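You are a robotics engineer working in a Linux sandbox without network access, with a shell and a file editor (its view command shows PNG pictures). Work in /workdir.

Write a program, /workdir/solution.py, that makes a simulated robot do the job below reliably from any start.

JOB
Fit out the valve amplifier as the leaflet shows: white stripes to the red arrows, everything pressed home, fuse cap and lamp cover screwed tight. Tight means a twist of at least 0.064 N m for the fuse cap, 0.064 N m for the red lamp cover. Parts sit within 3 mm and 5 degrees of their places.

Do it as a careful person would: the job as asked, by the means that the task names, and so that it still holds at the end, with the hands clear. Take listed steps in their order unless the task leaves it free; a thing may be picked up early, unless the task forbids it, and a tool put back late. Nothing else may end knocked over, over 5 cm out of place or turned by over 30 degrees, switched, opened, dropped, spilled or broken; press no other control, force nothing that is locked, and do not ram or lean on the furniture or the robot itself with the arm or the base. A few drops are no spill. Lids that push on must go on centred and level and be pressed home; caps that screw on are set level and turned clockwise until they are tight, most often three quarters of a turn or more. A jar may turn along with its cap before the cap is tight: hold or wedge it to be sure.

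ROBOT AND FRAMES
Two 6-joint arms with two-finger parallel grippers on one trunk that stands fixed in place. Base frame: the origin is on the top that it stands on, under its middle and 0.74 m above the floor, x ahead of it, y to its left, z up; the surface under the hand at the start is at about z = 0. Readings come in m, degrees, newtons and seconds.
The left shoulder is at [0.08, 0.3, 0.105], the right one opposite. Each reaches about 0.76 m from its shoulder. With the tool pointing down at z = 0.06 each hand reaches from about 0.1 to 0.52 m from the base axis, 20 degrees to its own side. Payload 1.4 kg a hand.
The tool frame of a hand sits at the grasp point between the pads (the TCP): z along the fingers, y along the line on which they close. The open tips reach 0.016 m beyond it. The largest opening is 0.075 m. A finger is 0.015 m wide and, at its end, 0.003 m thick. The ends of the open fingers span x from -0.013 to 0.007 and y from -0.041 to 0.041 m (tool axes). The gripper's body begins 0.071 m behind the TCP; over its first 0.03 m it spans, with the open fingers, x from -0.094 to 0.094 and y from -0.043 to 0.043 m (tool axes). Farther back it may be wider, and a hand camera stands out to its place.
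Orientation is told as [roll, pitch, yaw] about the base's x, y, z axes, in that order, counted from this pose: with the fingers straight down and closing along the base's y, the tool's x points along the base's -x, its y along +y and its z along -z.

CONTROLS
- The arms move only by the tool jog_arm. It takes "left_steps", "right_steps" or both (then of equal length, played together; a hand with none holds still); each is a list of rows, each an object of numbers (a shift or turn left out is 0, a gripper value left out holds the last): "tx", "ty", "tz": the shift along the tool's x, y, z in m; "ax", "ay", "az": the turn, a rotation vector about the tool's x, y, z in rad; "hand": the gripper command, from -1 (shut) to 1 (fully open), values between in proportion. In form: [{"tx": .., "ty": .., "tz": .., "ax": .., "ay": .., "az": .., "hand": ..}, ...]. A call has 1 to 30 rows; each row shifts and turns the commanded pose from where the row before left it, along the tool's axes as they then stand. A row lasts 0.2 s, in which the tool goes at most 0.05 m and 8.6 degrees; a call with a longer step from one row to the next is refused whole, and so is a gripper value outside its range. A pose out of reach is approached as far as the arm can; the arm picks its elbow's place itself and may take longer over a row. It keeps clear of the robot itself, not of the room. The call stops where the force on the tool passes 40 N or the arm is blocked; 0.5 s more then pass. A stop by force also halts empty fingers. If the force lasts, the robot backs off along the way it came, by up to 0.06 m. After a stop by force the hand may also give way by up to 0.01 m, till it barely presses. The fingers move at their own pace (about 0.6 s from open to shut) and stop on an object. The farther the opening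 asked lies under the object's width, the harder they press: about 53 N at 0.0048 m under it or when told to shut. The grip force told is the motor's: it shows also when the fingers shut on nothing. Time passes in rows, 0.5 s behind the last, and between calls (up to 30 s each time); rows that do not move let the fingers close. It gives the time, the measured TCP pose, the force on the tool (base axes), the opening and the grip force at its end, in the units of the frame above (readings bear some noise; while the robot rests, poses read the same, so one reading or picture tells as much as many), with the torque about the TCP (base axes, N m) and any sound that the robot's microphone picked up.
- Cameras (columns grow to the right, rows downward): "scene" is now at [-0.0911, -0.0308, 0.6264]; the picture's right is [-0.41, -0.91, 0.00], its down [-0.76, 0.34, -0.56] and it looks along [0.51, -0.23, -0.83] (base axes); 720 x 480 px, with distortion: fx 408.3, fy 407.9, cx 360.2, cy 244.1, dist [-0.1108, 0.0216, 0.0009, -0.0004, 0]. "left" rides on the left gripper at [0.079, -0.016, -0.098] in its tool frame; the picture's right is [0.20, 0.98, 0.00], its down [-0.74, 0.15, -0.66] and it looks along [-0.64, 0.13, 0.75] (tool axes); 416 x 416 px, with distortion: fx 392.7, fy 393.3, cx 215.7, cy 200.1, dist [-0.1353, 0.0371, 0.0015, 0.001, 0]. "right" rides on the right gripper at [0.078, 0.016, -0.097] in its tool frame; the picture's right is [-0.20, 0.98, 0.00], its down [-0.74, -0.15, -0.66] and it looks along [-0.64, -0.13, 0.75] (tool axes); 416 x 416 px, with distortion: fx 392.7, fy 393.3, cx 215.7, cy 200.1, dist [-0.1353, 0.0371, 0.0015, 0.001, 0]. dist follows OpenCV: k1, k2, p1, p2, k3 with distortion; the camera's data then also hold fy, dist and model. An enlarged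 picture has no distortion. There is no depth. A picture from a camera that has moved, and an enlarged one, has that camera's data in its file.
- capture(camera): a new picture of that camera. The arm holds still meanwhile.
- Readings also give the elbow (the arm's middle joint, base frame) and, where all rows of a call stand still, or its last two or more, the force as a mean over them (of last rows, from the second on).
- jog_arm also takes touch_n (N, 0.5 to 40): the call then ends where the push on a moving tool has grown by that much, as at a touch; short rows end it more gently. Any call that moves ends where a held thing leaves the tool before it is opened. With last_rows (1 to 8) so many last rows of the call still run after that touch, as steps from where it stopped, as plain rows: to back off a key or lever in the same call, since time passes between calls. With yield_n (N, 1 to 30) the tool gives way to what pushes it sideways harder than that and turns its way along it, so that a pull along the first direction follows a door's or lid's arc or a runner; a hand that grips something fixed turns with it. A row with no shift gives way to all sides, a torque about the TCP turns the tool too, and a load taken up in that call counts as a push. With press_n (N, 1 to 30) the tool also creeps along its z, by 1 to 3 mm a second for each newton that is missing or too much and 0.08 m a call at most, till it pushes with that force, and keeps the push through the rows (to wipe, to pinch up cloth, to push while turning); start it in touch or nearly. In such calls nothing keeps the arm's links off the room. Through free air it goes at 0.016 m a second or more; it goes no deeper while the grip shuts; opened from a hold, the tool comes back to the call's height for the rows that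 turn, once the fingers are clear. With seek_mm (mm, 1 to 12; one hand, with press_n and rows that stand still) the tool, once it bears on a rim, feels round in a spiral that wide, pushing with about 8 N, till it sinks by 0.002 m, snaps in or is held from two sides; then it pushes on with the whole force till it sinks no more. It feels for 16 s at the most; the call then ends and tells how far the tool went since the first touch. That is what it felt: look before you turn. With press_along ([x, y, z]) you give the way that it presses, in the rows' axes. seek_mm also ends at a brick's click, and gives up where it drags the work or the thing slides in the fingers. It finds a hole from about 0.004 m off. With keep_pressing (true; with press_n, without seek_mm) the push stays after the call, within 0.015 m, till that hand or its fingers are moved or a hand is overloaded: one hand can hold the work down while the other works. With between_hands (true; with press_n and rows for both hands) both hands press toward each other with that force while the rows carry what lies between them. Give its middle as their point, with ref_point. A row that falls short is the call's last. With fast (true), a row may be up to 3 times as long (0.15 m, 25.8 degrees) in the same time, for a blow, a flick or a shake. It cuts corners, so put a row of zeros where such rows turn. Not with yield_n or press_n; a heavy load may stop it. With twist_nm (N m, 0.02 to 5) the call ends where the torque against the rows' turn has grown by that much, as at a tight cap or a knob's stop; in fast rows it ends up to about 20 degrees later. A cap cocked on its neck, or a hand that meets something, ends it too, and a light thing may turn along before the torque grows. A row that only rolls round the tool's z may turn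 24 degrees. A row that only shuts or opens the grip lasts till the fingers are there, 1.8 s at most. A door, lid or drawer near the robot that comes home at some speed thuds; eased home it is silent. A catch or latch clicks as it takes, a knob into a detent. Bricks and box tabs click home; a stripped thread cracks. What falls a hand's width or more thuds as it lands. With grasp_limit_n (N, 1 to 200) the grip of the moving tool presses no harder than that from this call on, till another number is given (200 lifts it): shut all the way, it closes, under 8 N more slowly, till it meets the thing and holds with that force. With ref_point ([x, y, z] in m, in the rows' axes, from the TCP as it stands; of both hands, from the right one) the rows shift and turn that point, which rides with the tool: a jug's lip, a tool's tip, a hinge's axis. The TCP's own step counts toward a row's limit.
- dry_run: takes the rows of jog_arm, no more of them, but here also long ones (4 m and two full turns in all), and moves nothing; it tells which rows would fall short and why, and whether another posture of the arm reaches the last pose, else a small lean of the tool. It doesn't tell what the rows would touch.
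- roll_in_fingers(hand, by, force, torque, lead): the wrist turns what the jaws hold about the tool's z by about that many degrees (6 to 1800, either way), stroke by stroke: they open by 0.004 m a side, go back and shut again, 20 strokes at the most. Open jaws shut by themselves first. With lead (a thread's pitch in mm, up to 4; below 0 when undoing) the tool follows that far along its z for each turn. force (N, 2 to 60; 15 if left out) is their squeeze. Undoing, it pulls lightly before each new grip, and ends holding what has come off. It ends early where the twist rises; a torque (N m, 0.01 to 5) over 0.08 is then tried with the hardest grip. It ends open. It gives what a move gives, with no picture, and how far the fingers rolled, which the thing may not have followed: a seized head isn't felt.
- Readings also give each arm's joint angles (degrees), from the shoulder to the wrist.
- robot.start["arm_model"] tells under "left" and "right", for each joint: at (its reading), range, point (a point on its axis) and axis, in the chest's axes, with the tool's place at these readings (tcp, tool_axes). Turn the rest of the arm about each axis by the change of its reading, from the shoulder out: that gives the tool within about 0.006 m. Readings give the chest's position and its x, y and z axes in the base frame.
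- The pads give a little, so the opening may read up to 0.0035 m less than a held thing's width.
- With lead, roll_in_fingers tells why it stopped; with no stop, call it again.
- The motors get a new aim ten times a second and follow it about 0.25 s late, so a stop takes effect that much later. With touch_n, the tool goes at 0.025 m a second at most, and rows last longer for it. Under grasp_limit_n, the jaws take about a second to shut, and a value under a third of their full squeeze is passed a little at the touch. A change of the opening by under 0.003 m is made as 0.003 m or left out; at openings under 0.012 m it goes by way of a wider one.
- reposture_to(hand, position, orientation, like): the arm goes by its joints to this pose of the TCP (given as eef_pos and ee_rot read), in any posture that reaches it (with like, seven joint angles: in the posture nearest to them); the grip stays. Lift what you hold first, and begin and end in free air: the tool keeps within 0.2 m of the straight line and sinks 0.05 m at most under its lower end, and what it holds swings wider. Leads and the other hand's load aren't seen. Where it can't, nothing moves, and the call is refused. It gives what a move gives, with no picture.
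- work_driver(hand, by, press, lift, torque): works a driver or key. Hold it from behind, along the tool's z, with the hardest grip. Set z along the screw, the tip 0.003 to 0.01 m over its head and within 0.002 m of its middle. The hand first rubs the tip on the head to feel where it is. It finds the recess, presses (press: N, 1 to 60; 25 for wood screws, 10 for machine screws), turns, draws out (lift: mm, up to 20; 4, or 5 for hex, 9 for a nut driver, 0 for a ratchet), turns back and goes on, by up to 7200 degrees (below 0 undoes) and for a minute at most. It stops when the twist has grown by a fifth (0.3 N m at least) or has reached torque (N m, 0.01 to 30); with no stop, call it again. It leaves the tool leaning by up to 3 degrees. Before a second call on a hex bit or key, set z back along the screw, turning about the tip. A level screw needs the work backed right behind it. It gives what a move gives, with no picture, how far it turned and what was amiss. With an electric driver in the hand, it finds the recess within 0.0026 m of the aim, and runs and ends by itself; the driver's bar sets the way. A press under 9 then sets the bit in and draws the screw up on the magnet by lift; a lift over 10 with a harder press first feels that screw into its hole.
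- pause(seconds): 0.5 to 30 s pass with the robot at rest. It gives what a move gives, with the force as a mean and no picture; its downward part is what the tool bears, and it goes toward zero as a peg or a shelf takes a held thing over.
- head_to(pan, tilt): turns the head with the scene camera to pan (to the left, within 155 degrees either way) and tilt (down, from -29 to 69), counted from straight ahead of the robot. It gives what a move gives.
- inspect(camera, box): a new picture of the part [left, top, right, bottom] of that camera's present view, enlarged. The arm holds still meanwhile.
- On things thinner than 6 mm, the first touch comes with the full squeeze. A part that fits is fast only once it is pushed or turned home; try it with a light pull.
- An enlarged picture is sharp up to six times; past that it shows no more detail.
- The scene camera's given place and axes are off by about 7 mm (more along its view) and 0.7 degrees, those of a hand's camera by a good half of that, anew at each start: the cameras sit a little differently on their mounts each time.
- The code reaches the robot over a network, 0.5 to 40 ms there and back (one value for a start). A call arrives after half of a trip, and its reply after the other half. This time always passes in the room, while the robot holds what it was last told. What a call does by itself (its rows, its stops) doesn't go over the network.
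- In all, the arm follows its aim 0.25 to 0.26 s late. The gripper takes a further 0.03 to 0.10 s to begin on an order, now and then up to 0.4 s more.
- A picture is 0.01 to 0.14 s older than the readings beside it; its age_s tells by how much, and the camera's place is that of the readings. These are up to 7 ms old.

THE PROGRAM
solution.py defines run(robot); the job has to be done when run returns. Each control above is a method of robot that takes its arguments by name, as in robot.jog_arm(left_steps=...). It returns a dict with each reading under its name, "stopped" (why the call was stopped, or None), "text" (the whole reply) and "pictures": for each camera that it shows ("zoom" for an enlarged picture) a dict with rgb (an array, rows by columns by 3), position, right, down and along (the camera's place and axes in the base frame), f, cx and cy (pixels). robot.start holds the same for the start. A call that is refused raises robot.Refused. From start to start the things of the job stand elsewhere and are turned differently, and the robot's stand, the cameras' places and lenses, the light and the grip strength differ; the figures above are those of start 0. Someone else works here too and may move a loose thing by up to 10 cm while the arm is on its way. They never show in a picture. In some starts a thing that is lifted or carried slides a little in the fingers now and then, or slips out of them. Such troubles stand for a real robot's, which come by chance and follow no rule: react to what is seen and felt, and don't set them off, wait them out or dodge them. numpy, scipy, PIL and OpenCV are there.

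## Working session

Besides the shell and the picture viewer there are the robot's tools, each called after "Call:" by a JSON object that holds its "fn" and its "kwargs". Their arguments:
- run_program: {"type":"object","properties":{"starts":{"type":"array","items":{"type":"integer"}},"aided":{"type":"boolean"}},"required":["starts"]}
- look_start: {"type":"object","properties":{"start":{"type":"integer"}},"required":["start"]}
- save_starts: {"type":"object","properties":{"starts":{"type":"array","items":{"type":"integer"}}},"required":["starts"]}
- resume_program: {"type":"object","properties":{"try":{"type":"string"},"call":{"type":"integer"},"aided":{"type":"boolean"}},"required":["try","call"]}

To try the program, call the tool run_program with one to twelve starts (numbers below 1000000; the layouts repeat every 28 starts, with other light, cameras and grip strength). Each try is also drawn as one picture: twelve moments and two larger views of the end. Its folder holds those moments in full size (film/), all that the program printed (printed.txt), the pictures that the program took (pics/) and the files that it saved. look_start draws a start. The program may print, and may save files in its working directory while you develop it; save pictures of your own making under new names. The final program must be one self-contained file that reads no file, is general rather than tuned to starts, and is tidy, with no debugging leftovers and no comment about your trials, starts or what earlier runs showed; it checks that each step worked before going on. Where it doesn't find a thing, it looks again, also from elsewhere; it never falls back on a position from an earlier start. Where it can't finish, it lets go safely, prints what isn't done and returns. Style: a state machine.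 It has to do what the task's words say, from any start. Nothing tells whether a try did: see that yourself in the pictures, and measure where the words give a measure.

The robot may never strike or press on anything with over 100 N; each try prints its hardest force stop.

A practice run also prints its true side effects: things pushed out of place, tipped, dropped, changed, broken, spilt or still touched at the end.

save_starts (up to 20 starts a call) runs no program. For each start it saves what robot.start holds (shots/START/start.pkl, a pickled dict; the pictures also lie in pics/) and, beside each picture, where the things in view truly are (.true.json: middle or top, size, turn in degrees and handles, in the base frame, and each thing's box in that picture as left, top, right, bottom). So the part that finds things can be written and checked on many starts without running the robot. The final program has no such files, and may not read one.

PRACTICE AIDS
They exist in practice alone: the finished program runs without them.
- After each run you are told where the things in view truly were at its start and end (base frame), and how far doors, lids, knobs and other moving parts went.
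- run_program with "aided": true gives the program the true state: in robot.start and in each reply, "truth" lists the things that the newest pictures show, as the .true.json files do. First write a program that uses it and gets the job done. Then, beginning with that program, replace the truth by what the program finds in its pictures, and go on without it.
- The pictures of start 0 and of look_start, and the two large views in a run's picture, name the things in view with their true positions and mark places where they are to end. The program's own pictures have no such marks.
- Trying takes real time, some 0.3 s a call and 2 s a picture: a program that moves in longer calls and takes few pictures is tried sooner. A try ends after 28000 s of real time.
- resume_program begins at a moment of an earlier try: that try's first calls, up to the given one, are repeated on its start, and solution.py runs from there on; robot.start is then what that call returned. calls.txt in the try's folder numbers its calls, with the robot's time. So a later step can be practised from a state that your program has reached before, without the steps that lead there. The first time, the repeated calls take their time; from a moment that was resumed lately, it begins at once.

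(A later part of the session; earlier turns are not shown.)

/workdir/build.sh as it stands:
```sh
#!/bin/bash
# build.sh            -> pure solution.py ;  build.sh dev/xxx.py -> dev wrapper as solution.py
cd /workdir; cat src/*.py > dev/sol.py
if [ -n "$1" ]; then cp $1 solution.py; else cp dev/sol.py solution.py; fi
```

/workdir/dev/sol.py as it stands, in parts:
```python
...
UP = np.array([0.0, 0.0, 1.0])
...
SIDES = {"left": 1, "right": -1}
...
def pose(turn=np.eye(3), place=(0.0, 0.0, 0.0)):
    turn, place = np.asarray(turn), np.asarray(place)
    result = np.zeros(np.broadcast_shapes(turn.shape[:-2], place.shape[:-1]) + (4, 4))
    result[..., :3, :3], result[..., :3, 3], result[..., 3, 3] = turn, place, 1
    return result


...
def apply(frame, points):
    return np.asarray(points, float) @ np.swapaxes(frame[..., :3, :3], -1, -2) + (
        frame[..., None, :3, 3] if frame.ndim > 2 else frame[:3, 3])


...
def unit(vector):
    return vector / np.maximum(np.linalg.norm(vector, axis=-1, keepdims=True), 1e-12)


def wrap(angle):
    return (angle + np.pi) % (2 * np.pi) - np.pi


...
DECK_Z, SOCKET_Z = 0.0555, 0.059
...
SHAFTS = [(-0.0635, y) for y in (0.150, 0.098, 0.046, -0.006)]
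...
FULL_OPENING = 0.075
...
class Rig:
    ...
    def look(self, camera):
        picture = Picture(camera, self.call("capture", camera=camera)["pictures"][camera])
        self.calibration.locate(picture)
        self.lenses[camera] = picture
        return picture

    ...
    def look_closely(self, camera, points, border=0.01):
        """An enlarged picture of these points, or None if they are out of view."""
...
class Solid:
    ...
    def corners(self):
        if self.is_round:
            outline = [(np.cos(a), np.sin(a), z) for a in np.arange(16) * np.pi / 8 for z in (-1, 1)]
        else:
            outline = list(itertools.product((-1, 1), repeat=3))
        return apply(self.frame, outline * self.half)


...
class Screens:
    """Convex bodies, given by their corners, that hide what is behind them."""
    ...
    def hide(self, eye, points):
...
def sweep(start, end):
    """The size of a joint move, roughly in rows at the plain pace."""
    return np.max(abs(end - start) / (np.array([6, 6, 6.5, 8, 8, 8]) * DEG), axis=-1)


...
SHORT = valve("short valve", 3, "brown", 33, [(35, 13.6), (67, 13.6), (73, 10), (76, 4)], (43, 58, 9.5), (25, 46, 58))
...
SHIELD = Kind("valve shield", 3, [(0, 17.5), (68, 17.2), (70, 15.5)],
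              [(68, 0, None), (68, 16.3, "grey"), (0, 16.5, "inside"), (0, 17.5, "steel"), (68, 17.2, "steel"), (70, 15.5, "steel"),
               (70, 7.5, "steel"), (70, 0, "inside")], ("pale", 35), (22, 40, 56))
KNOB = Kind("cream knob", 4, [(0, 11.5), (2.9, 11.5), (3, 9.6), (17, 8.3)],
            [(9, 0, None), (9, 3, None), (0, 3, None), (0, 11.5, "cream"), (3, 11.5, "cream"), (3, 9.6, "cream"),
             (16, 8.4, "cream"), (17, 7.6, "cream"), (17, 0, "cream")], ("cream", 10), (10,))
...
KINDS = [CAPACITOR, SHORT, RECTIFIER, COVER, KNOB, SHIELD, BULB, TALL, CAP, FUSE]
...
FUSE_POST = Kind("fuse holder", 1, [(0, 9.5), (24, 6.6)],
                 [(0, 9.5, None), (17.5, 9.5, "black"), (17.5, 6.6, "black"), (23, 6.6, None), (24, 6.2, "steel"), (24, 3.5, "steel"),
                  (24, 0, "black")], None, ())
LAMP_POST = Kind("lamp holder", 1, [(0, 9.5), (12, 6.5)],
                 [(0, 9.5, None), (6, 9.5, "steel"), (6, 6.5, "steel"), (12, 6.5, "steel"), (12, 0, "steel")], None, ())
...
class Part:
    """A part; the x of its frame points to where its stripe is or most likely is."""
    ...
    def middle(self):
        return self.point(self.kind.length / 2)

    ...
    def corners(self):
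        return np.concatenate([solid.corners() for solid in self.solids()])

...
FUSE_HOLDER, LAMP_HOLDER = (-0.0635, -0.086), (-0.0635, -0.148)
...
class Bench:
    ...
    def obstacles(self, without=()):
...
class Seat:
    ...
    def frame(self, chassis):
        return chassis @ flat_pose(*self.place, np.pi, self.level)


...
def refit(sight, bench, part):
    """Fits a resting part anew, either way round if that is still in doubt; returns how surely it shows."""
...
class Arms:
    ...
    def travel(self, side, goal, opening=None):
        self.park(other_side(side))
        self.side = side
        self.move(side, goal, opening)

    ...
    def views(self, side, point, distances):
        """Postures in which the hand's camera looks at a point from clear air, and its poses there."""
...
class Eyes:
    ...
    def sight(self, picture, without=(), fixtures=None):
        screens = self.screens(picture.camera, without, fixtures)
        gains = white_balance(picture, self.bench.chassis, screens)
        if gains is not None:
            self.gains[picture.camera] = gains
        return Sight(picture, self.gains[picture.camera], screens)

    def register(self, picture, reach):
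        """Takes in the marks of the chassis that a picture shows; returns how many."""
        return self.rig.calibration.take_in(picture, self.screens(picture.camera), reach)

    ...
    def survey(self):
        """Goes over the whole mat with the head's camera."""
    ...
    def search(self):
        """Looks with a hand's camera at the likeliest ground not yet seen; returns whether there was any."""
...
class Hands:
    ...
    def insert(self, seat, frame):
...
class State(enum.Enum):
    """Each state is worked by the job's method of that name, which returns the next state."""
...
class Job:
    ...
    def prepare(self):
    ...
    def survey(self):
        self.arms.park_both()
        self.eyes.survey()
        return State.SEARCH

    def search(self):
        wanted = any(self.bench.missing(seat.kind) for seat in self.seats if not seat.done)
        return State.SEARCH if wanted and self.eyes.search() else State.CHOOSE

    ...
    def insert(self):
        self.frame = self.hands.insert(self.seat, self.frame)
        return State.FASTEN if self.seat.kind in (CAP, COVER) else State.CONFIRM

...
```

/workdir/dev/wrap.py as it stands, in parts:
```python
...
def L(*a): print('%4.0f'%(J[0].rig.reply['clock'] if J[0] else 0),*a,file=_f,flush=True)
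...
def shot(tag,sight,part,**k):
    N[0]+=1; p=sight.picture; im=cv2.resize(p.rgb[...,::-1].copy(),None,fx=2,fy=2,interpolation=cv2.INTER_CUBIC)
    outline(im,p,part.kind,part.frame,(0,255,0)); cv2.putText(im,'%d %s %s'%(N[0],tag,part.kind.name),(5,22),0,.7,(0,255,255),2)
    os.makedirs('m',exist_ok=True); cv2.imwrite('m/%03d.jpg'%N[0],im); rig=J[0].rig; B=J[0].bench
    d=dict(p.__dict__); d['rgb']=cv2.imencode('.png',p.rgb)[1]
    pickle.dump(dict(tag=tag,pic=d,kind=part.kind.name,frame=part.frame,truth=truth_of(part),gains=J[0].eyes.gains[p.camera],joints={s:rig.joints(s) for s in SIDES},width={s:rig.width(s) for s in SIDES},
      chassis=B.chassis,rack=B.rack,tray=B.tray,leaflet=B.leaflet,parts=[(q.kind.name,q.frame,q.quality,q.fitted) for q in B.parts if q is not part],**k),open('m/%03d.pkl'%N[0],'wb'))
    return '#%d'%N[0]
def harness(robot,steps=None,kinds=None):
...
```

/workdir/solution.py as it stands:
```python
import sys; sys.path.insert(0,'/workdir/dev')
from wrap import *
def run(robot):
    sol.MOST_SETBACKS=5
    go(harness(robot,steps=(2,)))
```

Call:
{"fn": "run_program", "kwargs": {"starts": [0,2,5,9], "aided": true}}

```text
start 0: the program ran to its end; ended at 201 s after 217 calls; force stops 0; side effects: none; picture: runs/018_start0/film.png
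truly, at the start (base frame, m): white fuse middle [0.283, -0.529, 0.024], turned -86.0 degrees; pilot bulb middle [0.181, -0.356, 0.013], turned -17.0 degrees; tall valve middle [0.213, -0.066, 0.015], turned 26.0 degrees; tall valve middle [0.15, 0.044, 0.015], turned -47.0 degrees; rectifier valve middle [0.391, 0.041, 0.063], turned -90.0 degrees; blue capacitor middle [0.541, 0.01, 0.017], turned -58.0 degrees; blue capacitor middle [0.465, -0.098, 0.016], turned -145.0 degrees; short valve middle [0.126, -0.209, 0.014], turned -171.0 degrees; short valve middle [0.487, -0.154, 0.014], turned -94.0 degrees; short valve middle [0.475, -0.213, 0.014], turned 36.0 degrees; valve shield middle [0.474, -0.571, 0.025], turned -74.0 degrees; valve shield middle [0.344, -0.703, 0.018], turned -149.0 degrees; valve shield middle [0.166, -0.663, 0.018], turned 175.0 degrees; fuse cap middle [0.609, -0.657, 0.009], turned 76.0 degrees; cream knob middle [0.433, -0.689, 0.009], turned 165.0 degrees; cream knob middle [0.19, -0.559, 0.009], turned -74.0 degrees
truly, at the end (base frame, m): pilot bulb middle [0.181, -0.356, 0.013], turned -17.0 degrees; tall valve middle [0.213, -0.066, 0.015], turned 26.0 degrees; tall valve middle [0.15, 0.044, 0.015], turned -47.0 degrees; rectifier valve middle [0.403, -0.31, 0.1], turned -95.0 degrees; blue capacitor middle [0.541, 0.01, 0.017], turned -58.0 degrees; blue capacitor middle [0.465, -0.098, 0.016], turned -145.0 degrees; short valve middle [0.126, -0.209, 0.014], turned -171.0 degrees; short valve middle [0.487, -0.154, 0.014], turned -94.0 degrees; short valve middle [0.475, -0.213, 0.014], turned 36.0 degrees
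approach: no tall valve shows where it was expected
approach: no tall valve shows where it was expected
approach: no tall valve shows where it was expected
approach: no tall valve shows where it was expected
approach: no tall valve shows where it was expected
Not done: step 2, a tall valve.
Not done: step 2, a tall valve.

start 2: the program ran to its end; ended at 296 s after 296 calls; force stops 0; side effects: none; picture: runs/018_start2/film.png
truly, at the start (base frame, m): white fuse middle [0.268, -0.188, 0.024], turned -90.0 degrees; pilot bulb middle [0.397, -0.225, 0.021], turned 85.0 degrees; tall valve middle [0.161, 0.404, 0.015], turned 171.0 degrees; tall valve middle [0.391, 0.329, 0.058], turned -90.0 degrees; rectifier valve middle [0.204, 0.466, 0.017], turned 93.0 degrees; blue capacitor middle [0.514, 0.323, 0.017], turned -17.0 degrees; blue capacitor middle [0.47, 0.249, 0.017], turned 152.0 degrees; short valve middle [0.206, 0.201, 0.014], turned -166.0 degrees; short valve middle [0.136, 0.022, 0.014], turned 166.0 degrees; short valve middle [0.573, 0.398, 0.014], turned 95.0 degrees; valve shield middle [0.549, -0.231, 0.018], turned -41.0 degrees; valve shield middle [0.472, -0.112, 0.018], turned -27.0 degrees; valve shield middle [0.049, -0.149, 0.018], turned 138.0 degrees; fuse cap middle [0.145, -0.227, 0.009], turned 176.0 degrees; red lamp cover middle [0.281, -0.217, 0.016], turned 15.0 degrees; cream knob middle [0.439, -0.354, 0.009], turned -171.0 degrees
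truly, at the end (base frame, m): pilot bulb middle [0.397, -0.225, 0.021], turned 85.0 degrees; tall valve middle [0.161, 0.404, 0.015], turned 171.0 degrees; tall valve middle [0.391, 0.329, 0.058], turned -90.0 degrees; rectifier valve middle [0.332, 0.494, 0.017], turned -56.0 degrees; blue capacitor middle [0.514, 0.323, 0.017], turned -17.0 degrees; blue capacitor middle [0.47, 0.249, 0.017], turned 152.0 degrees; short valve middle [0.206, 0.201, 0.014], turned -166.0 degrees; short valve middle [0.136, 0.022, 0.014], turned 166.0 degrees; short valve middle [0.573, 0.398, 0.014], turned 95.0 degrees; valve shield middle [0.549, -0.231, 0.018], turned -41.0 degrees; valve shield middle [0.472, -0.112, 0.018], turned -27.0 degrees
approach: no tall valve shows where it was expected
approach: no tall valve shows where it was expected
approach: no tall valve shows where it was expected
approach: no tall valve shows where it was expected
set_down: the rectifier valve does not go in
Not done: step 2, a tall valve.
Not done: step 2, a tall valve.
Not done: step 2, a rectifier valve.

start 5: the program ran to its end; ended at 143 s after 169 calls; force stops 0; side effects: none; picture: runs/018_start5/film.png
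truly, at the start (base frame, m): pilot bulb middle [0.286, -0.493, 0.021], turned -128.0 degrees; tall valve middle [0.425, 0.078, 0.017], turned 157.0 degrees; tall valve middle [0.164, 0.035, 0.015], turned -37.0 degrees; rectifier valve middle [0.122, -0.035, 0.017], turned -109.0 degrees; blue capacitor middle [0.025, 0.109, 0.017], turned 66.0 degrees; blue capacitor middle [0.521, 0.143, 0.017], turned 162.0 degrees; short valve middle [0.43, -0.094, 0.014], turned 165.0 degrees; short valve middle [0.133, 0.219, 0.014], turned 1.0 degrees; short valve middle [0.145, -0.178, 0.014], turned 89.0 degrees; valve shield middle [0.05, -0.154, 0.018], turned -47.0 degrees; valve shield middle [0.528, -0.408, 0.018], turned -93.0 degrees; valve shield middle [0.433, -0.235, 0.018], turned 59.0 degrees; red lamp cover middle [0.284, -0.392, 0.017], turned 103.0 degrees; cream knob middle [0.26, -0.599, 0.009], turned -32.0 degrees; cream knob middle [0.336, -0.45, 0.017], turned 179.0 degrees; cream knob middle [0.378, -0.573, 0.009], turned -67.0 degrees
truly, at the end (base frame, m): tall valve middle [0.425, 0.078, 0.017], turned 157.0 degrees; tall valve middle [0.164, 0.035, 0.015], turned -37.0 degrees; rectifier valve middle [0.122, -0.035, 0.017], turned -109.0 degrees; blue capacitor middle [0.025, 0.109, 0.017], turned 66.0 degrees; blue capacitor middle [0.521, 0.143, 0.017], turned 162.0 degrees; short valve middle [0.43, -0.094, 0.014], turned 165.0 degrees; short valve middle [0.133, 0.219, 0.014], turned 1.0 degrees; short valve middle [0.145, -0.178, 0.014], turned 89.0 degrees; valve shield middle [0.05, -0.154, 0.018], turned -47.0 degrees; valve shield middle [0.433, -0.235, 0.018], turned 59.0 degrees
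approach: no tall valve shows where it was expected
approach: no tall valve shows where it was expected
approach: no tall valve shows where it was expected
approach: no tall valve shows where it was expected
approach: no rectifier valve shows where it was expected
Not done: step 2, a tall valve.
Not done: step 2, a tall valve.
Not done: step 2, a rectifier valve.

start 9: the program ran to its end; ended at 147 s after 169 calls; force stops 0; side effects: none; picture: runs/018_start9/film.png
truly, at the start (base frame, m): pilot bulb middle [0.204, -0.451, 0.013], turned -40.0 degrees; tall valve middle [0.157, 0.105, 0.015], turned -64.0 degrees; tall valve middle [0.215, -0.051, 0.015], turned -37.0 degrees; rectifier valve middle [0.391, 0.141, 0.063], turned -90.0 degrees; blue capacitor middle [0.502, 0.074, 0.017], turned 174.0 degrees; blue capacitor middle [0.47, 0.202, 0.017], turned -90.0 degrees; short valve middle [0.216, -0.116, 0.014], turned -12.0 degrees; short valve middle [0.088, -0.063, 0.014], turned 120.0 degrees; short valve middle [0.553, 0.141, 0.014], turned 88.0 degrees; valve shield middle [0.375, -0.453, 0.026], turned -65.0 degrees; valve shield middle [0.255, -0.612, 0.018], turned 108.0 degrees; valve shield middle [0.613, -0.49, 0.018], turned 109.0 degrees; fuse cap middle [0.191, -0.267, 0.009], turned 89.0 degrees; red lamp cover middle [0.22, -0.193, 0.009], turned 111.0 degrees; cream knob middle [0.145, -0.216, 0.009], turned -39.0 degrees; cream knob middle [0.471, -0.592, 0.009], turned -14.0 degrees
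truly, at the end (base frame, m): tall valve middle [0.157, 0.105, 0.015], turned -64.0 degrees; tall valve middle [0.215, -0.051, 0.015], turned -37.0 degrees; rectifier valve middle [0.391, 0.141, 0.063], turned -90.0 degrees; blue capacitor middle [0.502, 0.074, 0.017], turned 174.0 degrees; blue capacitor middle [0.47, 0.202, 0.017], turned -90.0 degrees; short valve middle [0.216, -0.116, 0.014], turned -12.0 degrees; short valve middle [0.088, -0.063, 0.014], turned 120.0 degrees; short valve middle [0.553, 0.141, 0.014], turned 88.0 degrees; fuse cap middle [0.191, -0.267, 0.009], turned 89.0 degrees; red lamp cover middle [0.22, -0.193, 0.009], turned 111.0 degrees; cream knob middle [0.145, -0.216, 0.009], turned -39.0 degrees
approach: no tall valve shows where it was expected
approach: no tall valve shows where it was expected
approach: no tall valve shows where it was expected
approach: no tall valve shows where it was expected
approach: no rectifier valve shows where it was expected
Not done: step 2, a tall valve.
Not done: step 2, a tall valve.
Not done: step 2, a rectifier valve.
```

```bash
cd /workdir; cat runs/018_start0/log.txt | cut -c1-220; sed -n '/rectifier valve at/,$p' runs/018_start2/log.txt | cut -c1-200 | head -60
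```

```text
  39 prepare cpu 1.6 
  47 survey cpu 13.4 [('blue capacitor', 1), ('short valve', 2), ('red lamp cover', 1), ('valve shield', 2), ('fuse cap', 1)] unseen 1021
  47 search cpu 0.0 [('blue capacitor', 1), ('short valve', 2), ('red lamp cover', 1), ('valve shield', 2), ('fuse cap', 1)] unseen 1021
  47 choose cpu 1.1 === tall valve at [-194.7  325.5   16. ] stands 0 may_seat 1 cost 2.4 right
  63    check #1 q 0.20 moved [0. 0. 0.] stripe 0 or 0 err [-4.2  3.5  1. ] tyaw -47/-135 ttilt 90
  63 TROUBLE in approach : no tall valve shows where it was expected
  63 recover cpu 0.0 
  75 survey cpu 5.5 [('blue capacitor', 1), ('short valve', 2), ('red lamp cover', 1), ('valve shield', 2)] unseen 1046
  75 search cpu 0.0 [('blue capacitor', 1), ('short valve', 2), ('red lamp cover', 1), ('valve shield', 2)] unseen 1046
  75 choose cpu 1.1 === tall valve at [-194.1  325.5   16. ] stands 0 may_seat 1 cost 2.8 right
  84    check #2 q 0.22 moved [12.5 12.4  0. ] stripe 0 or 1 err [12.  12.9  1. ] tyaw -47/-132 ttilt 90
  84 TROUBLE in approach : no tall valve shows where it was expected
  84 recover cpu 0.0 
  97 survey cpu 5.2 [('blue capacitor', 1), ('short valve', 2), ('red lamp cover', 1), ('valve shield', 2)] unseen 1047
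  97 search cpu 0.0 [('blue capacitor', 1), ('short valve', 2), ('red lamp cover', 1), ('valve shield', 2)] unseen 1047
  97 choose cpu 1.0 === tall valve at [-192.5  323.8   16. ] stands 0 may_seat 1 cost 2.1 right
 105    check #3 q 0.27 moved [17.4  9.2  0. ] stripe 0 or 1 err [14.6 11.8  1. ] tyaw -47/-136 ttilt 90
 105 TROUBLE in approach : no tall valve shows where it was expected
 105 recover cpu 0.0 
 116 survey cpu 5.0 [('blue capacitor', 1), ('short valve', 2), ('red lamp cover', 1), ('valve shield', 2)] unseen 1056
 116 search cpu 0.0 [('blue capacitor', 1), ('short valve', 2), ('red lamp cover', 1), ('valve shield', 2)] unseen 1056
 116 choose cpu 1.0 === tall valve at [-192.3  323.7   16. ] stands 0 may_seat 1 cost 2.1 right
 124    check #4 q 0.25 moved [17.5  8.7  0. ] stripe 0 or 1 err [14.7 11.3  1. ] tyaw -47/-137 ttilt 90
 124 TROUBLE in approach : no tall valve shows where it was expected
 124 recover cpu 0.0 
 135 survey cpu 5.3 [('blue capacitor', 1), ('short valve', 2), ('red lamp cover', 1), ('valve shield', 2)] unseen 1048
 135 search cpu 0.0 [('blue capacitor', 1), ('short valve', 2), ('red lamp cover', 1), ('valve shield', 2)] unseen 1048
 135 choose cpu 0.4 === rectifier valve at [ 51.2 322.6  64. ] stands 1 may_seat 1 cost 0.5 right
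 143    rack n 2 d [ 1.1 -1. ] -0.0
 143    check #5 q 0.35 moved [-2.5 -1.7  0. ] stripe 1 or 1 err [-1.8  1.8  1. ] tyaw -90/177 ttilt 0
 143 approach cpu 0.2 
 147    take w 37.2 miss [ 0.4 -0.2  1.6] F [0.7 1.8 3.5] g 53.3
 148    inhand #6 a 0.37 stripe 1 d [-5.5 -0.1  1.5] [0.5 3.3 4.7] foot [ 52.  319.1  33.6] err [-0.6  1.8  1.5] tyaw -90/-178 ttilt 1
 148 grasp cpu 0.1 
 152 carry cpu 0.2 -> SEAT [ 62. -32.  45.] toolz [ 33.7  -3.3 -94.1]
 152    inhand #7 a 0.29 stripe 1 d [-2.8  0.5  2.2] [0.3 2.3 1. ] foot [ 61.4 -36.4  71.3] err [ 2.6 -0.5  0.2] tyaw -92/-179 ttilt 4
 156    sink 9.0 from [-0.3  0.3 -1. ] miss [4.3 0.  4.2] at [ 66.3 -32.   58.2] F [2.4 0.1 2. ]
 156    inhand #8 a 0.28 stripe 1 d [ 1.1 -0.3  0.7] [-0.1 -0.8  0.1] foot [ 65.3 -31.4  59. ] err [ 2.5  0.4 -0. ] tyaw -92/-180 ttilt 5
 158    sink 7.0 from [ 0.7  0.3 -0.5] miss [3.2 0.4 5. ] at [ 65.2 -31.6  59. ] F [2.1 1.1 3.1]
 158    inhand #9 a 0.28 stripe 1 d [-0.4 -0.3  0.1] [-0.5  0.3  2.5] foot [ 65.4 -30.9  59. ] err [ 2.7 -0.4 -0. ] tyaw -93/-178 ttilt 4
 160    sink 7.0 from [ 0.2 -0.4  1. ] miss [-0.1 -0.2  4.8] at [ 61.9 -32.2  58.8] F [-0.3 -1.4  2.4]
 163    sink 7.0 from [ 0.7  0.  -1.2] miss [ 1.3 -0.8  5.2] at [ 66.3 -32.8  59.2] F [2.3 0.6 3. ]
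 168    sink 7.0 from [-0.3 -0.5 -0.4] miss [ 2.4 -0.6  5. ] at [ 65.8 -30.   59. ] F [2.6 0.3 2.8]
 170    sink 7.0 from [0.6 0.3 0.4] miss [1.5 0.7 5.2] at [ 62.  -28.7  59.2] F [2.5 1.2 3.3]
 176    sink 7.0 from [ 0.4 -0.5  0. ] miss [ 3.1 -1.   4.8] at [ 62.1 -33.   58.8] F [1.1 0.2 2.3]
 180    sink 7.0 from [ 0.3 -0.1  1.1] miss [ 1.2 -0.3  4.9] at [ 61.7 -34.9  58.9] F [5.8 0.4 4.4]
 185    sink 7.0 from [-0.3 -0.  -0.1] miss [6.5 0.  2.8] at [ 70.  -34.5  56.8] F [2.1 0.5 1.6]
 189    sink 7.0 from [-0.8  0.6  0.9] miss [ 1.7 -1.   0.4] at [ 69.7 -33.   54.4] F [0.9 0.9 0.6]
 190    sink 9.0 from [ 1.7 -1.   0.4] miss [ 1.5 -1.1  2.4] at [ 69.5 -33.1  47.4] F [ 3.5 -0.3  2.6]
 191    ! jog_arm heard: snap
 191    push 24 foot [ 62.8 -32.8  42.1] F [-0.1  1.  21.2]
 191 insert cpu 0.5 
 194    CONFIRM #10 rectifier valve err [-0.5  0.   1. ] tyaw -95/180 ttilt 0
 194 confirm cpu 0.1 
 194 choose cpu 1.1 === tall valve at [-192.4  323.7   16. ] stands 0 may_seat 1 cost 2.2 right
 198    check #11 q 0.26 moved [16.6  7.6  0. ] stripe 0 or 1 err [13.7 10.3  1. ] tyaw -47/-137 ttilt 90
 198 TROUBLE in approach : no tall valve shows where it was expected
 201 finish cpu 0.0 
 201 END real 478 cpu 46
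 144 choose cpu 0.3 === rectifier valve at [-134.8  392.7   17.5] stands 0 may_seat 1 cost 2.8 left
 152    check #6 q 0.34 moved [-3.1  2.1  0. ] stripe 0 or 1 err [-1.3  1.5  0.5] tyaw 93/-12 ttilt 85
 152 approach cpu 0.2 
 156    take w 37.3 miss [1.3 0.1 0.6] F [1.3 1.3 0.2] g 58.2
 157    inhand #7 a 0.25 stripe 0 d [ 0.6 -0.9 -0.4] [-0.8 -0.5  0. ] foot [-175.4  416.2   39.5] err [-1.6  0.7 -0.3] tyaw 95/-13 ttilt 85
 157 grasp cpu 0.1 
 160 carry cpu 0.1 -> hole [-12.2 318.5   8. ] toolz [ 73.6  42.3 -52.8]
 160    inhand #8 a 0.14 stripe 0 d [1.6 1.9 0.5] [ 1.5 -0.5 -0. ] foot [-20.2 317.6  37.1] err [-2.2  0.5  0. ] tyaw -150/135 ttilt 2
 160    rack n 0 d [0. 0.] 0.0
 161    inhand #9 a 0.13 stripe 0 d [ 0.  -1.3 -1. ] [-0.8  0.4 -0. ] foot [-16.6 317.8  35.6] err [-2.7  1.2 -0.4] tyaw -150/135 ttilt 0
 161    rack n 0 d [0. 0.] 0.0
 162    inhand #10 a 0.14 stripe 0 d [-0.  -0.7  0.4] [0.1 0.3 0. ] foot [-16.8 318.   35.7] err [-2.4  1.6 -0.3] tyaw -150/135 ttilt 1
 162    rack n 0 d [0. 0.] 0.0
 167    sink 9.0 from [ 0.2 -0.1 -1. ] miss [0.6 0.  1.1] at [-11.6 318.5  18.1] F [-0.1 -0.2  0.5]
 168    sink 9.0 from [0.6 0.  1.1] miss [3.4 2.1 9.6] at [ -8.8 320.5  17.6] F [-3.4 -1.6  4.6]
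 168    inhand #11 a 0.13 stripe 0 d [1.  8.2 4.6] [ 0.3 -0.2 -0. ] foot [-15.4 315.5  22. ] err [-8.5 -1.8  4. ] tyaw -150/135 ttilt 1
 168    rack n 0 d [0. 0.] 0.0
 174    sink 7.0 from [-0.8 -1.1 -1.9] miss [ 2.1 -1.   5.3] at [-10.1 317.4  22.3] F [-4.1  0.5  6.5]
 174    inhand #12 a 0.10 stripe 0 d [-0.4  0.7 -0.3] [-1.6  0.8 -0. ] foot [-10.3 316.7  22. ] err [-9. -4.  4.] tyaw -151/134 ttilt 2
 174    rack n 0 d [0. 0.] 0.0
 177    sink 7.0 from [ 0.3  0.1 -0.8] miss [1.6 1.3 5.3] at [-10.6 319.8  22.3] F [ 1.  -0.9  3. ]
 183    sink 7.0 from [-0.7  0.2 -1. ] miss [1.3 1.  5.8] at [ -9.7 319.4  22.8] F [-1.3 -1.4  3.1]
 189    sink 7.0 from [-0.1  0.6 -0.7] miss [2.9 0.5 5.5] at [ -8.7 320.   22.5] F [-1.4 -0.5  5.6]
 193    sink 7.0 from [-0.2 -0.1  0.5] miss [4.1 1.  5.3] at [ -8.6 320.5  22.3] F [-2.7  0.1  3.4]
 199    sink 7.0 from [-0.5  0.5  0.3] miss [4.6 2.7 5.5] at [ -8.8 321.1  22.5] F [0.7 0.4 2.3]
 203    sink 7.0 from [-0.3  0.  -0.1] miss [4.2 0.9 5.6] at [ -8.6 318.3  22.6] F [ 3.3 -1.8  4.5]
 209    sink 7.0 from [ 1.1 -0.3  1. ] miss [3.4 1.8 5.5] at [ -8.2 319.2  22.5] F [ 0.9 -0.7  4.4]
 216    sink 7.0 from [ 0.3 -0.4 -0.7] miss [2.  0.4 5.4] at [ -7.8 318.9  22.4] F [-0.4  0.   3.6]
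 222    sink 7.0 from [-0.6  1.1 -0.4] miss [4.  1.  5.4] at [ -6.1 320.7  22.4] F [0.5 2.2 4.7]
 225    sink 7.0 from [0.3 0.2 0.4] miss [3.8 1.5 5.5] at [ -7.2 322.   22.5] F [ 0.7 -2.   4.5]
 232    sink 7.0 from [0.  0.5 0.3] miss [0.6 0.1 4.8] at [-11.6 321.   21.8] F [-2.7 -0.1  5.3]
 238    sink 7.0 from [-0.4  0.4 -0.9] miss [-0.2 -1.2 -0.4] at [-13.6 319.3  16.6] F [-1.7  1.2 -1.5]
 239    sink 9.0 from [-0.2 -1.2 -0.4] miss [ 1.2 -0.6  4.4] at [-12.2 319.9  12.4] F [-0.5 -3.7  4.7]
 245    sink 7.0 from [ 0.3 -0.6  0.5] miss [ 1.6  0.5 -0.3] at [-12.7 320.1  16.7] F [-0.2  0.   0.5]
 246    sink 9.0 from [ 1.6  0.5 -0.3] miss [2.7 1.3 4.2] at [-11.6 321.   12.2] F [0.3 0.  6.3]
 252    sink 7.0 from [ 0.1 -0.4  0.8] miss [2.  0.5 1.3] at [-12.6 318.9  18.3] F [-0.7 -0.4  0.6]
 253    sink 9.0 from [2.  0.5 1.3] miss [3.  1.3 4.3] at [-11.6 319.7  12.3] F [-0.8  0.1  4.4]
 256    sink 7.0 from [0.1 0.2 0.5] miss [3.3 0.7 3.9] at [-10.9 317.9  20.9] F [-0.6 -1.4  3.2]
 262    sink 7.0 from [ 0.3 -0.5 -0.3] miss [1.3 1.6 3.1] at [-12.1 318.   20.1] F [-0.3  0.1  0.5]
 267    sink 7.0 from [ 0.2  0.2 -0.1] miss [2.6 1.1 3.5] at [ -9.6 317.2  20.5] F [-3.9 -2.   0.5]
 273    sink 7.0 from [0.6 0.9 0.6] miss [1.8 0.4 3.6] at [ -9.2 316.7  20.6] F [-0.9 -0.8  3.7]
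 280    sink 7.0 from [-0.7  1.   0.1] miss [1.  1.5 3.5] at [ -9.1 318.7  20.5] F [ 2.  -0.3  3.1]
 280 TROUBLE in set_down : the rectifier valve does not go in
 281 carry cpu 0.0 -> hole [-12.2 318.5   8. ] toolz [ 81.5  22.4 -53.4]
 281    inhand #13 a 0.11 stripe 0 d [ 0.7  0.6 -5.7] [ 1.8 -0.5 -0. ] foot [-16.3 317.5  27.1] err [-7.1  0.  -2. ] tyaw -164/120 ttilt 12
 281    rack n 0 d [0. 0.] 0.0
 282    inhand #14 a 0.09 stripe 0 d [ 0.3 -0.1 -1.3] [-0.3 -0.2  0. ] foot [-14.6 319.   35.2] err [-6.5 -0.4 -3.8] tyaw -164/120 ttilt 10
 282    rack n 0 d [0. 0.] 0.0
 282    inhand #15 a 0.10 stripe 0 d [ 1.3  0.1 -2.2] [ 0.6 -0.9 -0. ] foot [-18.  318.1  30.8] err [-6.3 -1.3 -6.2] tyaw -164/120 ttilt 11
 282    rack n 0 d [0. 0.] 0.0
 290    sink 9.0 from [-1.   1.6  0. ] miss [ 0.8  0.9 -0.4] at [-11.4 319.4  16.6] F [-1.5 -0.2  3. ]
 291    sink 9.0 from [ 0.8  0.9 -0.4] miss [2.  0.1 3.4] at [-10.1 318.6  11.4] F [-1.5 -0.8  2.5]
 294 set_down cpu 0.3 
 296 finish cpu 0.4 
 296 END real 750 cpu 57
```

```bash
cd /workdir; cat mont.py | head -30; rm -f /tmp/a.png; python3 mont.py /tmp/a.png 4 0.55 runs/018_start0/m/00{1,2,5,6,7,8}.jpg runs/018_start2/m/00{1,3,6,7,8}.jpg runs/018_start2/m/011.jpg
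```

```text
import sys, cv2, numpy as np
def mont(files, out, cols=2, scale=1.0, label=True):
    ims=[]
    for f in files:
        im=cv2.imread(f) if isinstance(f,str) else f
        if scale!=1: im=cv2.resize(im,None,fx=scale,fy=scale,interpolation=cv2.INTER_AREA if scale<1 else cv2.INTER_CUBIC)
        if label and isinstance(f,str): cv2.putText(im,f.split('/')[-1][:-4],(3,14),0,0.45,(0,255,255),1)
        ims.append(im)
    h=max(i.shape[0] for i in ims); w=max(i.shape[1] for i in ims)
    rows=(len(ims)+cols-1)//cols
    M=np.zeros((rows*h,cols*w,3),np.uint8)
    for k,i in enumerate(ims):
        M[(k//cols)*h:(k//cols)*h+i.shape[0],(k%cols)*w:(k%cols)*w+i.shape[1]]=i
    cv2.imwrite(out,M)
if __name__=='__main__':
    mont(sys.argv[4:],sys.argv[1],int(sys.argv[2]),float(sys.argv[3]))
```

View /tmp/a.png

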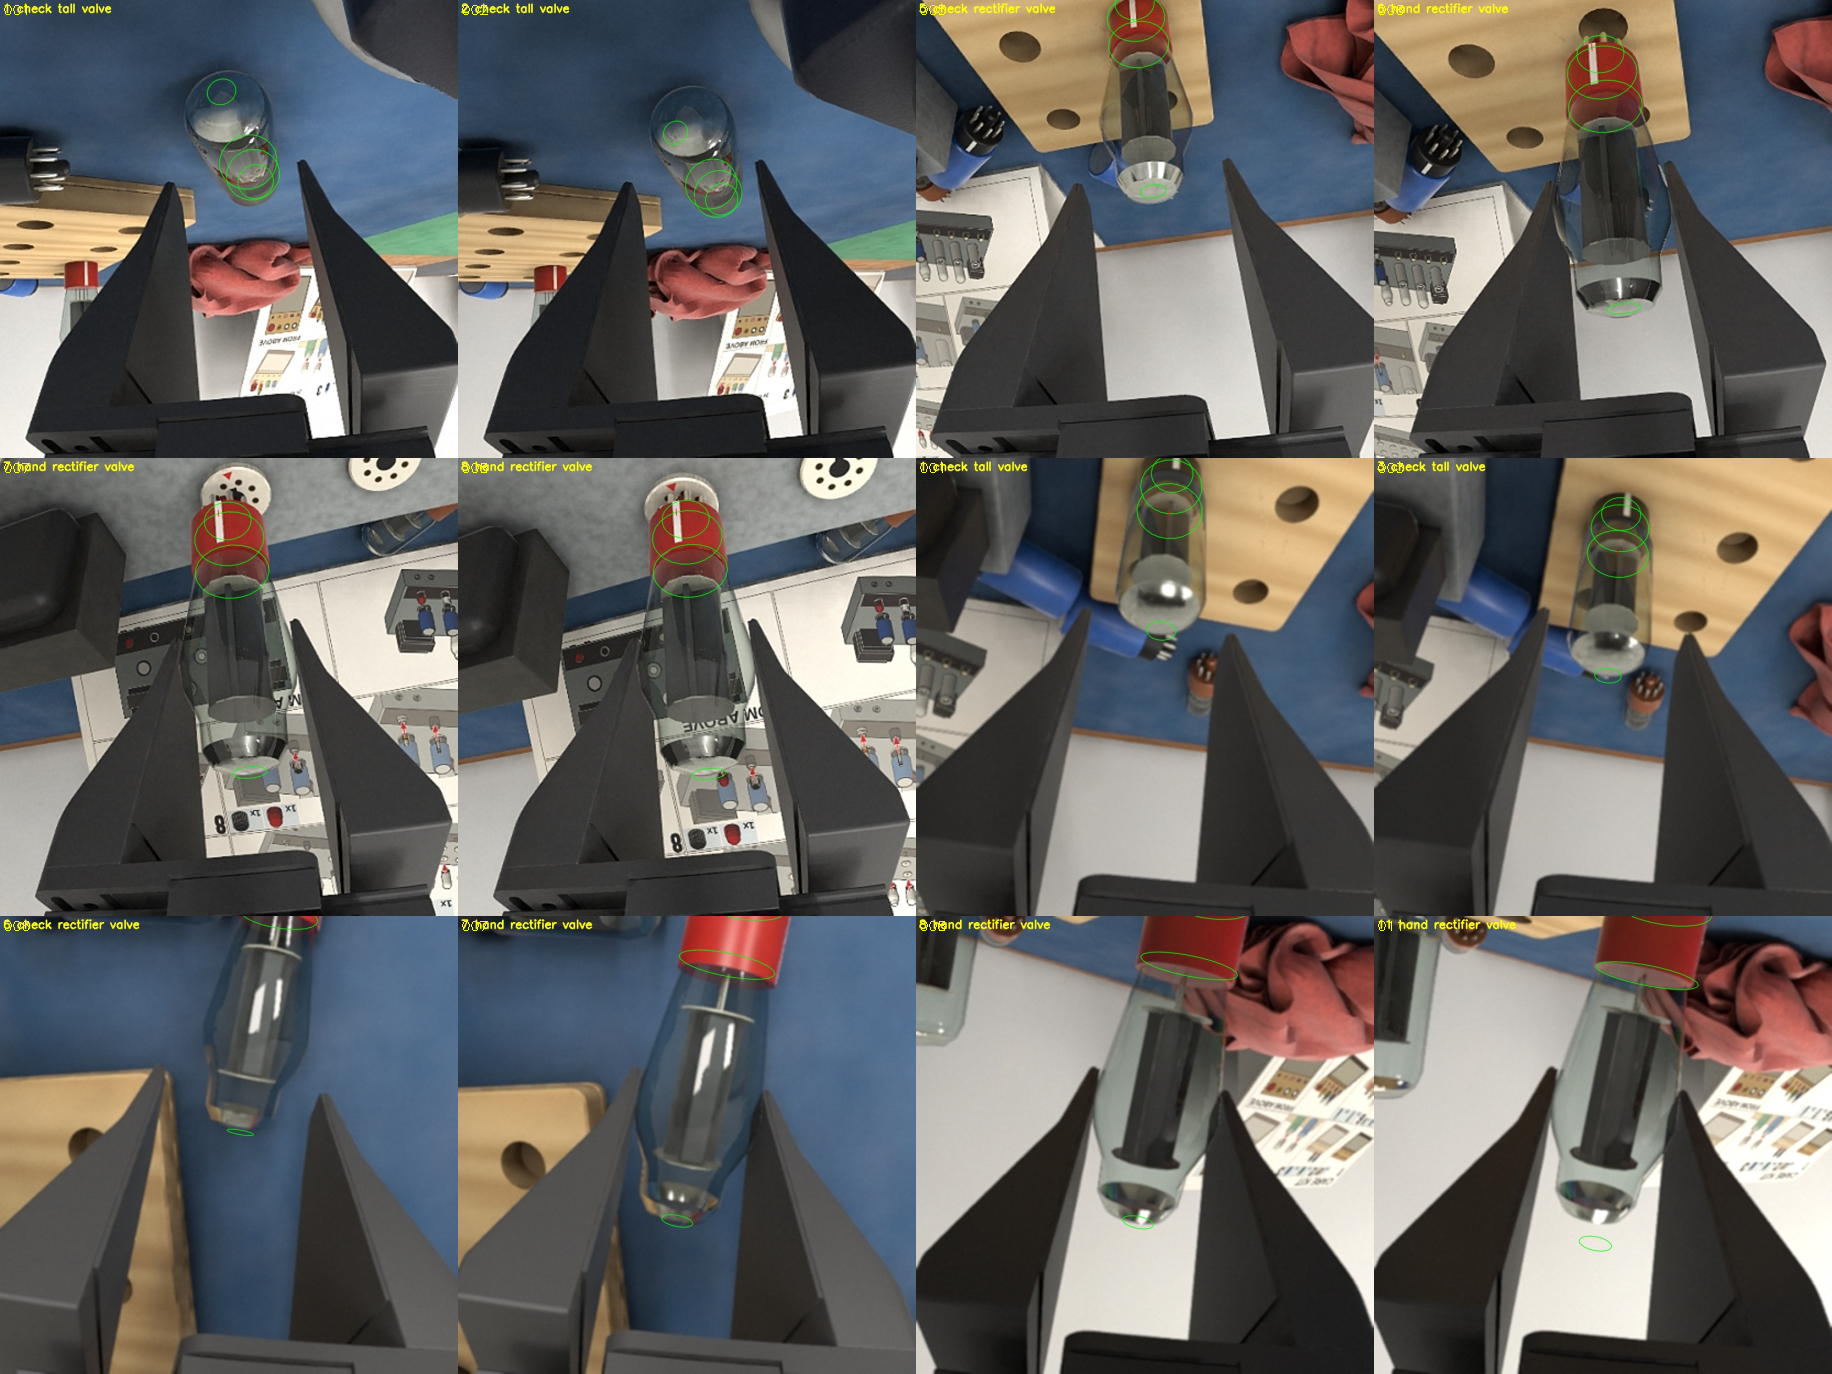

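```bash
cd /workdir
cat > dev/w_data.py <<'E'
import sys; sys.path.insert(0,'/workdir/dev')
from wrap import *
def run(robot):
    job=harness(robot); job.prepare(); job.survey()
    while job.search() is State.SEARCH: pass
    rig,arms,B,E=job.rig,job.arms,job.bench,job.eyes
    for t in robot.start['truth']:
        if t['name'] in [k.name for k in KINDS]: L('truth',t['name'],t['centre'])
    for p in B.parts: L(p.kind.name,p.middle*1000,'%.2f'%p.quality)
    seen={}
    for part in sorted(B.parts,key=lambda p:p.middle[1]):
        key=(part.kind,part.stands); seen[key]=seen.get(key,0)+1
        if seen[key]>1+(part.kind in(SHORT,SHIELD)): continue
        screens=Screens([s.corners() for s in B.obstacles([part])]); choices=[]
        for side in SIDES:
            joints,cameras=arms.views(side,part.middle,(.18,.22))
            facing=unit(cameras[:,:3,3]-part.middle)@part.frame[:3,2]
            costs=sweep(joints,rig.joints(side))/15+(side!=arms.side)+8*abs(facing)+10*np.linalg.norm(cameras[:,:3,3]-part.middle,axis=1)
            for k in np.argsort(costs)[:30]: choices.append((costs[k]+8*screens.hide(cameras[k,:3,3],part.corners()+.001*UP).mean(),side,joints[k]))
        if not choices: continue
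        _,side,q=min(choices,key=lambda c:c[0])
        try: arms.travel(side,q,FULL_OPENING)
        except Trouble as e: L(e); continue
        p=rig.look(side); E.register(p,.008); refit(E.sight(p,[part]),B,part)
        z=rig.look_closely(side,part.corners(),.008)
        if z: L('zoom',shot('zoom',E.sight(z,[part]),part))
    for k in range(6):
        side='right'; post=apply(B.chassis,(*(FUSE_HOLDER,LAMP_HOLDER,SHAFTS[3])[k%3],DECK_Z))
        joints,cameras=arms.views(side,apply(B.chassis,(-.04,-.07,DECK_Z)),(.22,.26))
        i=np.argmin(-cameras[:,2,2]*3+(cameras[:,0,3] if k<3 else cameras[:,1,3])*5+sweep(joints,rig.joints(side))/30)
        if k%3==0: arms.travel(side,joints[i],FULL_OPENING); L('reg',E.register(rig.look(side),.008))
        z=rig.look_closely(side,post+.012*UP,.02)
        if z: shot('post',E.sight(z),Part((FUSE_POST,LAMP_POST,KNOB)[k%3],pose(place=post)))
    L('END real %.0f'%(time.time()-wrap._t) if 0 else 'END')
E
./build.sh dev/w_data.py
```

```text
(no output)
```

Call:
{"fn": "run_program", "kwargs": {"starts": [0,2,13,17], "aided": true}}

```text
start 0: the program ran to its end; ended at 181 s after 140 calls; force stops 0; side effects: none; picture: runs/019_start0/film.png
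truly, at the start (base frame, m): white fuse middle [0.283, -0.529, 0.024], turned -86.0 degrees; pilot bulb middle [0.181, -0.356, 0.013], turned -17.0 degrees; tall valve middle [0.213, -0.066, 0.015], turned 26.0 degrees; tall valve middle [0.15, 0.044, 0.015], turned -47.0 degrees; rectifier valve middle [0.391, 0.041, 0.063], turned -90.0 degrees; blue capacitor middle [0.541, 0.01, 0.017], turned -58.0 degrees; blue capacitor middle [0.465, -0.098, 0.016], turned -145.0 degrees; short valve middle [0.126, -0.209, 0.014], turned -171.0 degrees; short valve middle [0.487, -0.154, 0.014], turned -94.0 degrees; short valve middle [0.475, -0.213, 0.014], turned 36.0 degrees; valve shield middle [0.474, -0.571, 0.025], turned -74.0 degrees; valve shield middle [0.344, -0.703, 0.018], turned -149.0 degrees; valve shield middle [0.166, -0.663, 0.018], turned 175.0 degrees; fuse cap middle [0.609, -0.657, 0.009], turned 76.0 degrees; cream knob middle [0.433, -0.689, 0.009], turned 165.0 degrees; cream knob middle [0.19, -0.559, 0.009], turned -74.0 degrees
truly, at the end (base frame, m): pilot bulb middle [0.181, -0.356, 0.013], turned -17.0 degrees; tall valve middle [0.213, -0.066, 0.015], turned 26.0 degrees; tall valve middle [0.15, 0.044, 0.015], turned -47.0 degrees; rectifier valve middle [0.391, 0.041, 0.063], turned -90.0 degrees; blue capacitor middle [0.541, 0.01, 0.017], turned -58.0 degrees; blue capacitor middle [0.465, -0.098, 0.016], turned -145.0 degrees; short valve middle [0.126, -0.209, 0.014], turned -171.0 degrees; short valve middle [0.487, -0.154, 0.014], turned -94.0 degrees; short valve middle [0.475, -0.213, 0.014], turned 36.0 degrees; amplifier chassis middle [0.345, -0.28, 0.062], turned -90.0 degrees; amplifier leaflet middle [0.619, -0.28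, 0.133], turned -90.0 degrees

start 2: the program ran to its end; ended at 138 s after 118 calls; force stops 0; side effects: none; picture: runs/019_start2/film.png
truly, at the start (base frame, m): white fuse middle [0.268, -0.188, 0.024], turned -90.0 degrees; pilot bulb middle [0.397, -0.225, 0.021], turned 85.0 degrees; tall valve middle [0.161, 0.404, 0.015], turned 171.0 degrees; tall valve middle [0.391, 0.329, 0.058], turned -90.0 degrees; rectifier valve middle [0.204, 0.466, 0.017], turned 93.0 degrees; blue capacitor middle [0.514, 0.323, 0.017], turned -17.0 degrees; blue capacitor middle [0.47, 0.249, 0.017], turned 152.0 degrees; short valve middle [0.206, 0.201, 0.014], turned -166.0 degrees; short valve middle [0.136, 0.022, 0.014], turned 166.0 degrees; short valve middle [0.573, 0.398, 0.014], turned 95.0 degrees; valve shield middle [0.549, -0.231, 0.018], turned -41.0 degrees; valve shield middle [0.472, -0.112, 0.018], turned -27.0 degrees; valve shield middle [0.049, -0.149, 0.018], turned 138.0 degrees; fuse cap middle [0.145, -0.227, 0.009], turned 176.0 degrees; red lamp cover middle [0.281, -0.217, 0.016], turned 15.0 degrees; cream knob middle [0.439, -0.354, 0.009], turned -171.0 degrees
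truly, at the end (base frame, m): tall valve middle [0.161, 0.404, 0.015], turned 171.0 degrees; tall valve middle [0.391, 0.329, 0.058], turned -90.0 degrees; rectifier valve middle [0.204, 0.466, 0.017], turned 93.0 degrees; blue capacitor middle [0.514, 0.323, 0.017], turned -17.0 degrees; blue capacitor middle [0.47, 0.249, 0.017], turned 152.0 degrees; short valve middle [0.206, 0.201, 0.014], turned -166.0 degrees; short valve middle [0.136, 0.022, 0.014], turned 166.0 degrees; short valve middle [0.573, 0.398, 0.014], turned 95.0 degrees; valve shield middle [0.549, -0.231, 0.018], turned -41.0 degrees; amplifier chassis middle [0.345, 0.07, 0.062], turned -90.0 degrees; amplifier parts board middle [0.36, -0.228, 0.01], turned -90.0 degrees; amplifier leaflet middle [0.619, 0.07, 0.133], turned -90.0 degrees

start 13: the program ran to its end; ended at 122 s after 117 calls; force stops 0; side effects: none; picture: runs/019_start13/film.png
truly, at the start (base frame, m): white fuse middle [0.268, -0.438, 0.024], turned -90.0 degrees; pilot bulb middle [0.585, -0.447, 0.013], turned -66.0 degrees; tall valve middle [0.13, -0.076, 0.015], turned -163.0 degrees; tall valve middle [0.488, -0.119, 0.015], turned -44.0 degrees; rectifier valve middle [0.565, 0.141, 0.017], turned -172.0 degrees; blue capacitor middle [0.282, 0.193, 0.017], turned -94.0 degrees; blue capacitor middle [0.366, 0.031, 0.016], turned 89.0 degrees; short valve middle [0.179, 0.184, 0.014], turned 169.0 degrees; short valve middle [0.122, 0.05, 0.014], turned -53.0 degrees; short valve middle [0.329, 0.079, 0.046], turned -90.0 degrees; valve shield middle [0.176, -0.184, 0.018], turned 56.0 degrees; valve shield middle [0.457, -0.475, 0.026], turned -5.0 degrees; valve shield middle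 [0.482, -0.21, 0.018], turned -171.0 degrees; fuse cap middle [0.177, -0.463, 0.009], turned 45.0 degrees; red lamp cover middle [0.269, -0.587, 0.009], turned 112.0 degrees; cream knob middle [0.391, -0.585, 0.009], turned 173.0 degrees
truly, at the end (base frame, m): tall valve middle [0.13, -0.076, 0.015], turned -163.0 degrees; tall valve middle [0.488, -0.119, 0.015], turned -44.0 degrees; rectifier valve middle [0.565, 0.141, 0.017], turned -172.0 degrees; blue capacitor middle [0.282, 0.193, 0.017], turned -94.0 degrees; blue capacitor middle [0.366, 0.031, 0.016], turned 89.0 degrees; short valve middle [0.179, 0.184, 0.014], turned 169.0 degrees; short valve middle [0.122, 0.05, 0.014], turned -53.0 degrees; short valve middle [0.329, 0.079, 0.046], turned -90.0 degrees; valve shield middle [0.176, -0.184, 0.018], turned 56.0 degrees; valve shield middle [0.482, -0.21, 0.018], turned -171.0 degrees; fuse cap middle [0.177, -0.463, 0.009], turned 45.0 degrees; cream knob middle [0.084, -0.561, 0.009], turned 63.0 degrees; cream knob middle [0.121, -0.426, 0.009], turned 125.0 degrees; amplifier chassis middle [0.345, -0.18, 0.062], turned -90.0 degrees; amplifier parts board middle [0.36, -0.478, 0.01], turned -90.0 degrees; amplifier leaflet middle [0.621, -0.198, 0.133], turned -90.0 degrees

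start 17: the program ran to its end; ended at 124 s after 115 calls; force stops 0; side effects: none; picture: runs/019_start17/film.png
truly, at the start (base frame, m): white fuse middle [0.268, -0.438, 0.024], turned -90.0 degrees; pilot bulb middle [0.359, -0.638, 0.013], turned -62.0 degrees; tall valve middle [0.132, 0.066, 0.015], turned 175.0 degrees; tall valve middle [0.197, -0.001, 0.015], turned -124.0 degrees; rectifier valve middle [0.582, 0.157, 0.017], turned 37.0 degrees; blue capacitor middle [0.483, -0.026, 0.017], turned 92.0 degrees; blue capacitor middle [0.312, 0.216, 0.017], turned 77.0 degrees; short valve middle [0.077, 0.104, 0.014], turned 9.0 degrees; short valve middle [0.219, -0.096, 0.014], turned -42.0 degrees; short valve middle [0.143, -0.223, 0.014], turned -123.0 degrees; valve shield middle [0.421, -0.631, 0.018], turned 67.0 degrees; valve shield middle [0.5, -0.588, 0.018], turned 92.0 degrees; valve shield middle [0.631, -0.477, 0.018], turned 49.0 degrees; fuse cap middle [0.375, -0.499, 0.017], turned -45.0 degrees; red lamp cover middle [0.484, -0.291, 0.009], turned -54.0 degrees; cream knob middle [0.319, -0.56, 0.009], turned -68.0 degrees
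truly, at the end (base frame, m): tall valve middle [0.132, 0.066, 0.015], turned 175.0 degrees; tall valve middle [0.197, -0.001, 0.015], turned -124.0 degrees; rectifier valve middle [0.582, 0.157, 0.017], turned 37.0 degrees; blue capacitor middle [0.483, -0.026, 0.017], turned 92.0 degrees; blue capacitor middle [0.312, 0.216, 0.017], turned 77.0 degrees; short valve middle [0.077, 0.104, 0.014], turned 9.0 degrees; short valve middle [0.219, -0.096, 0.014], turned -42.0 degrees; short valve middle [0.143, -0.223, 0.014], turned -123.0 degrees; red lamp cover middle [0.484, -0.291, 0.009], turned -54.0 degrees; cream knob middle [0.132, -0.291, 0.009], turned -7.0 degrees; amplifier parts board middle [0.36, -0.478, 0.01], turned -90.0 degrees; amplifier chassis middle [0.345, -0.18, 0.062], turned -90.0 degrees; amplifier leaflet middle [0.626, -0.174, 0.133], turned -91.0 degrees
```

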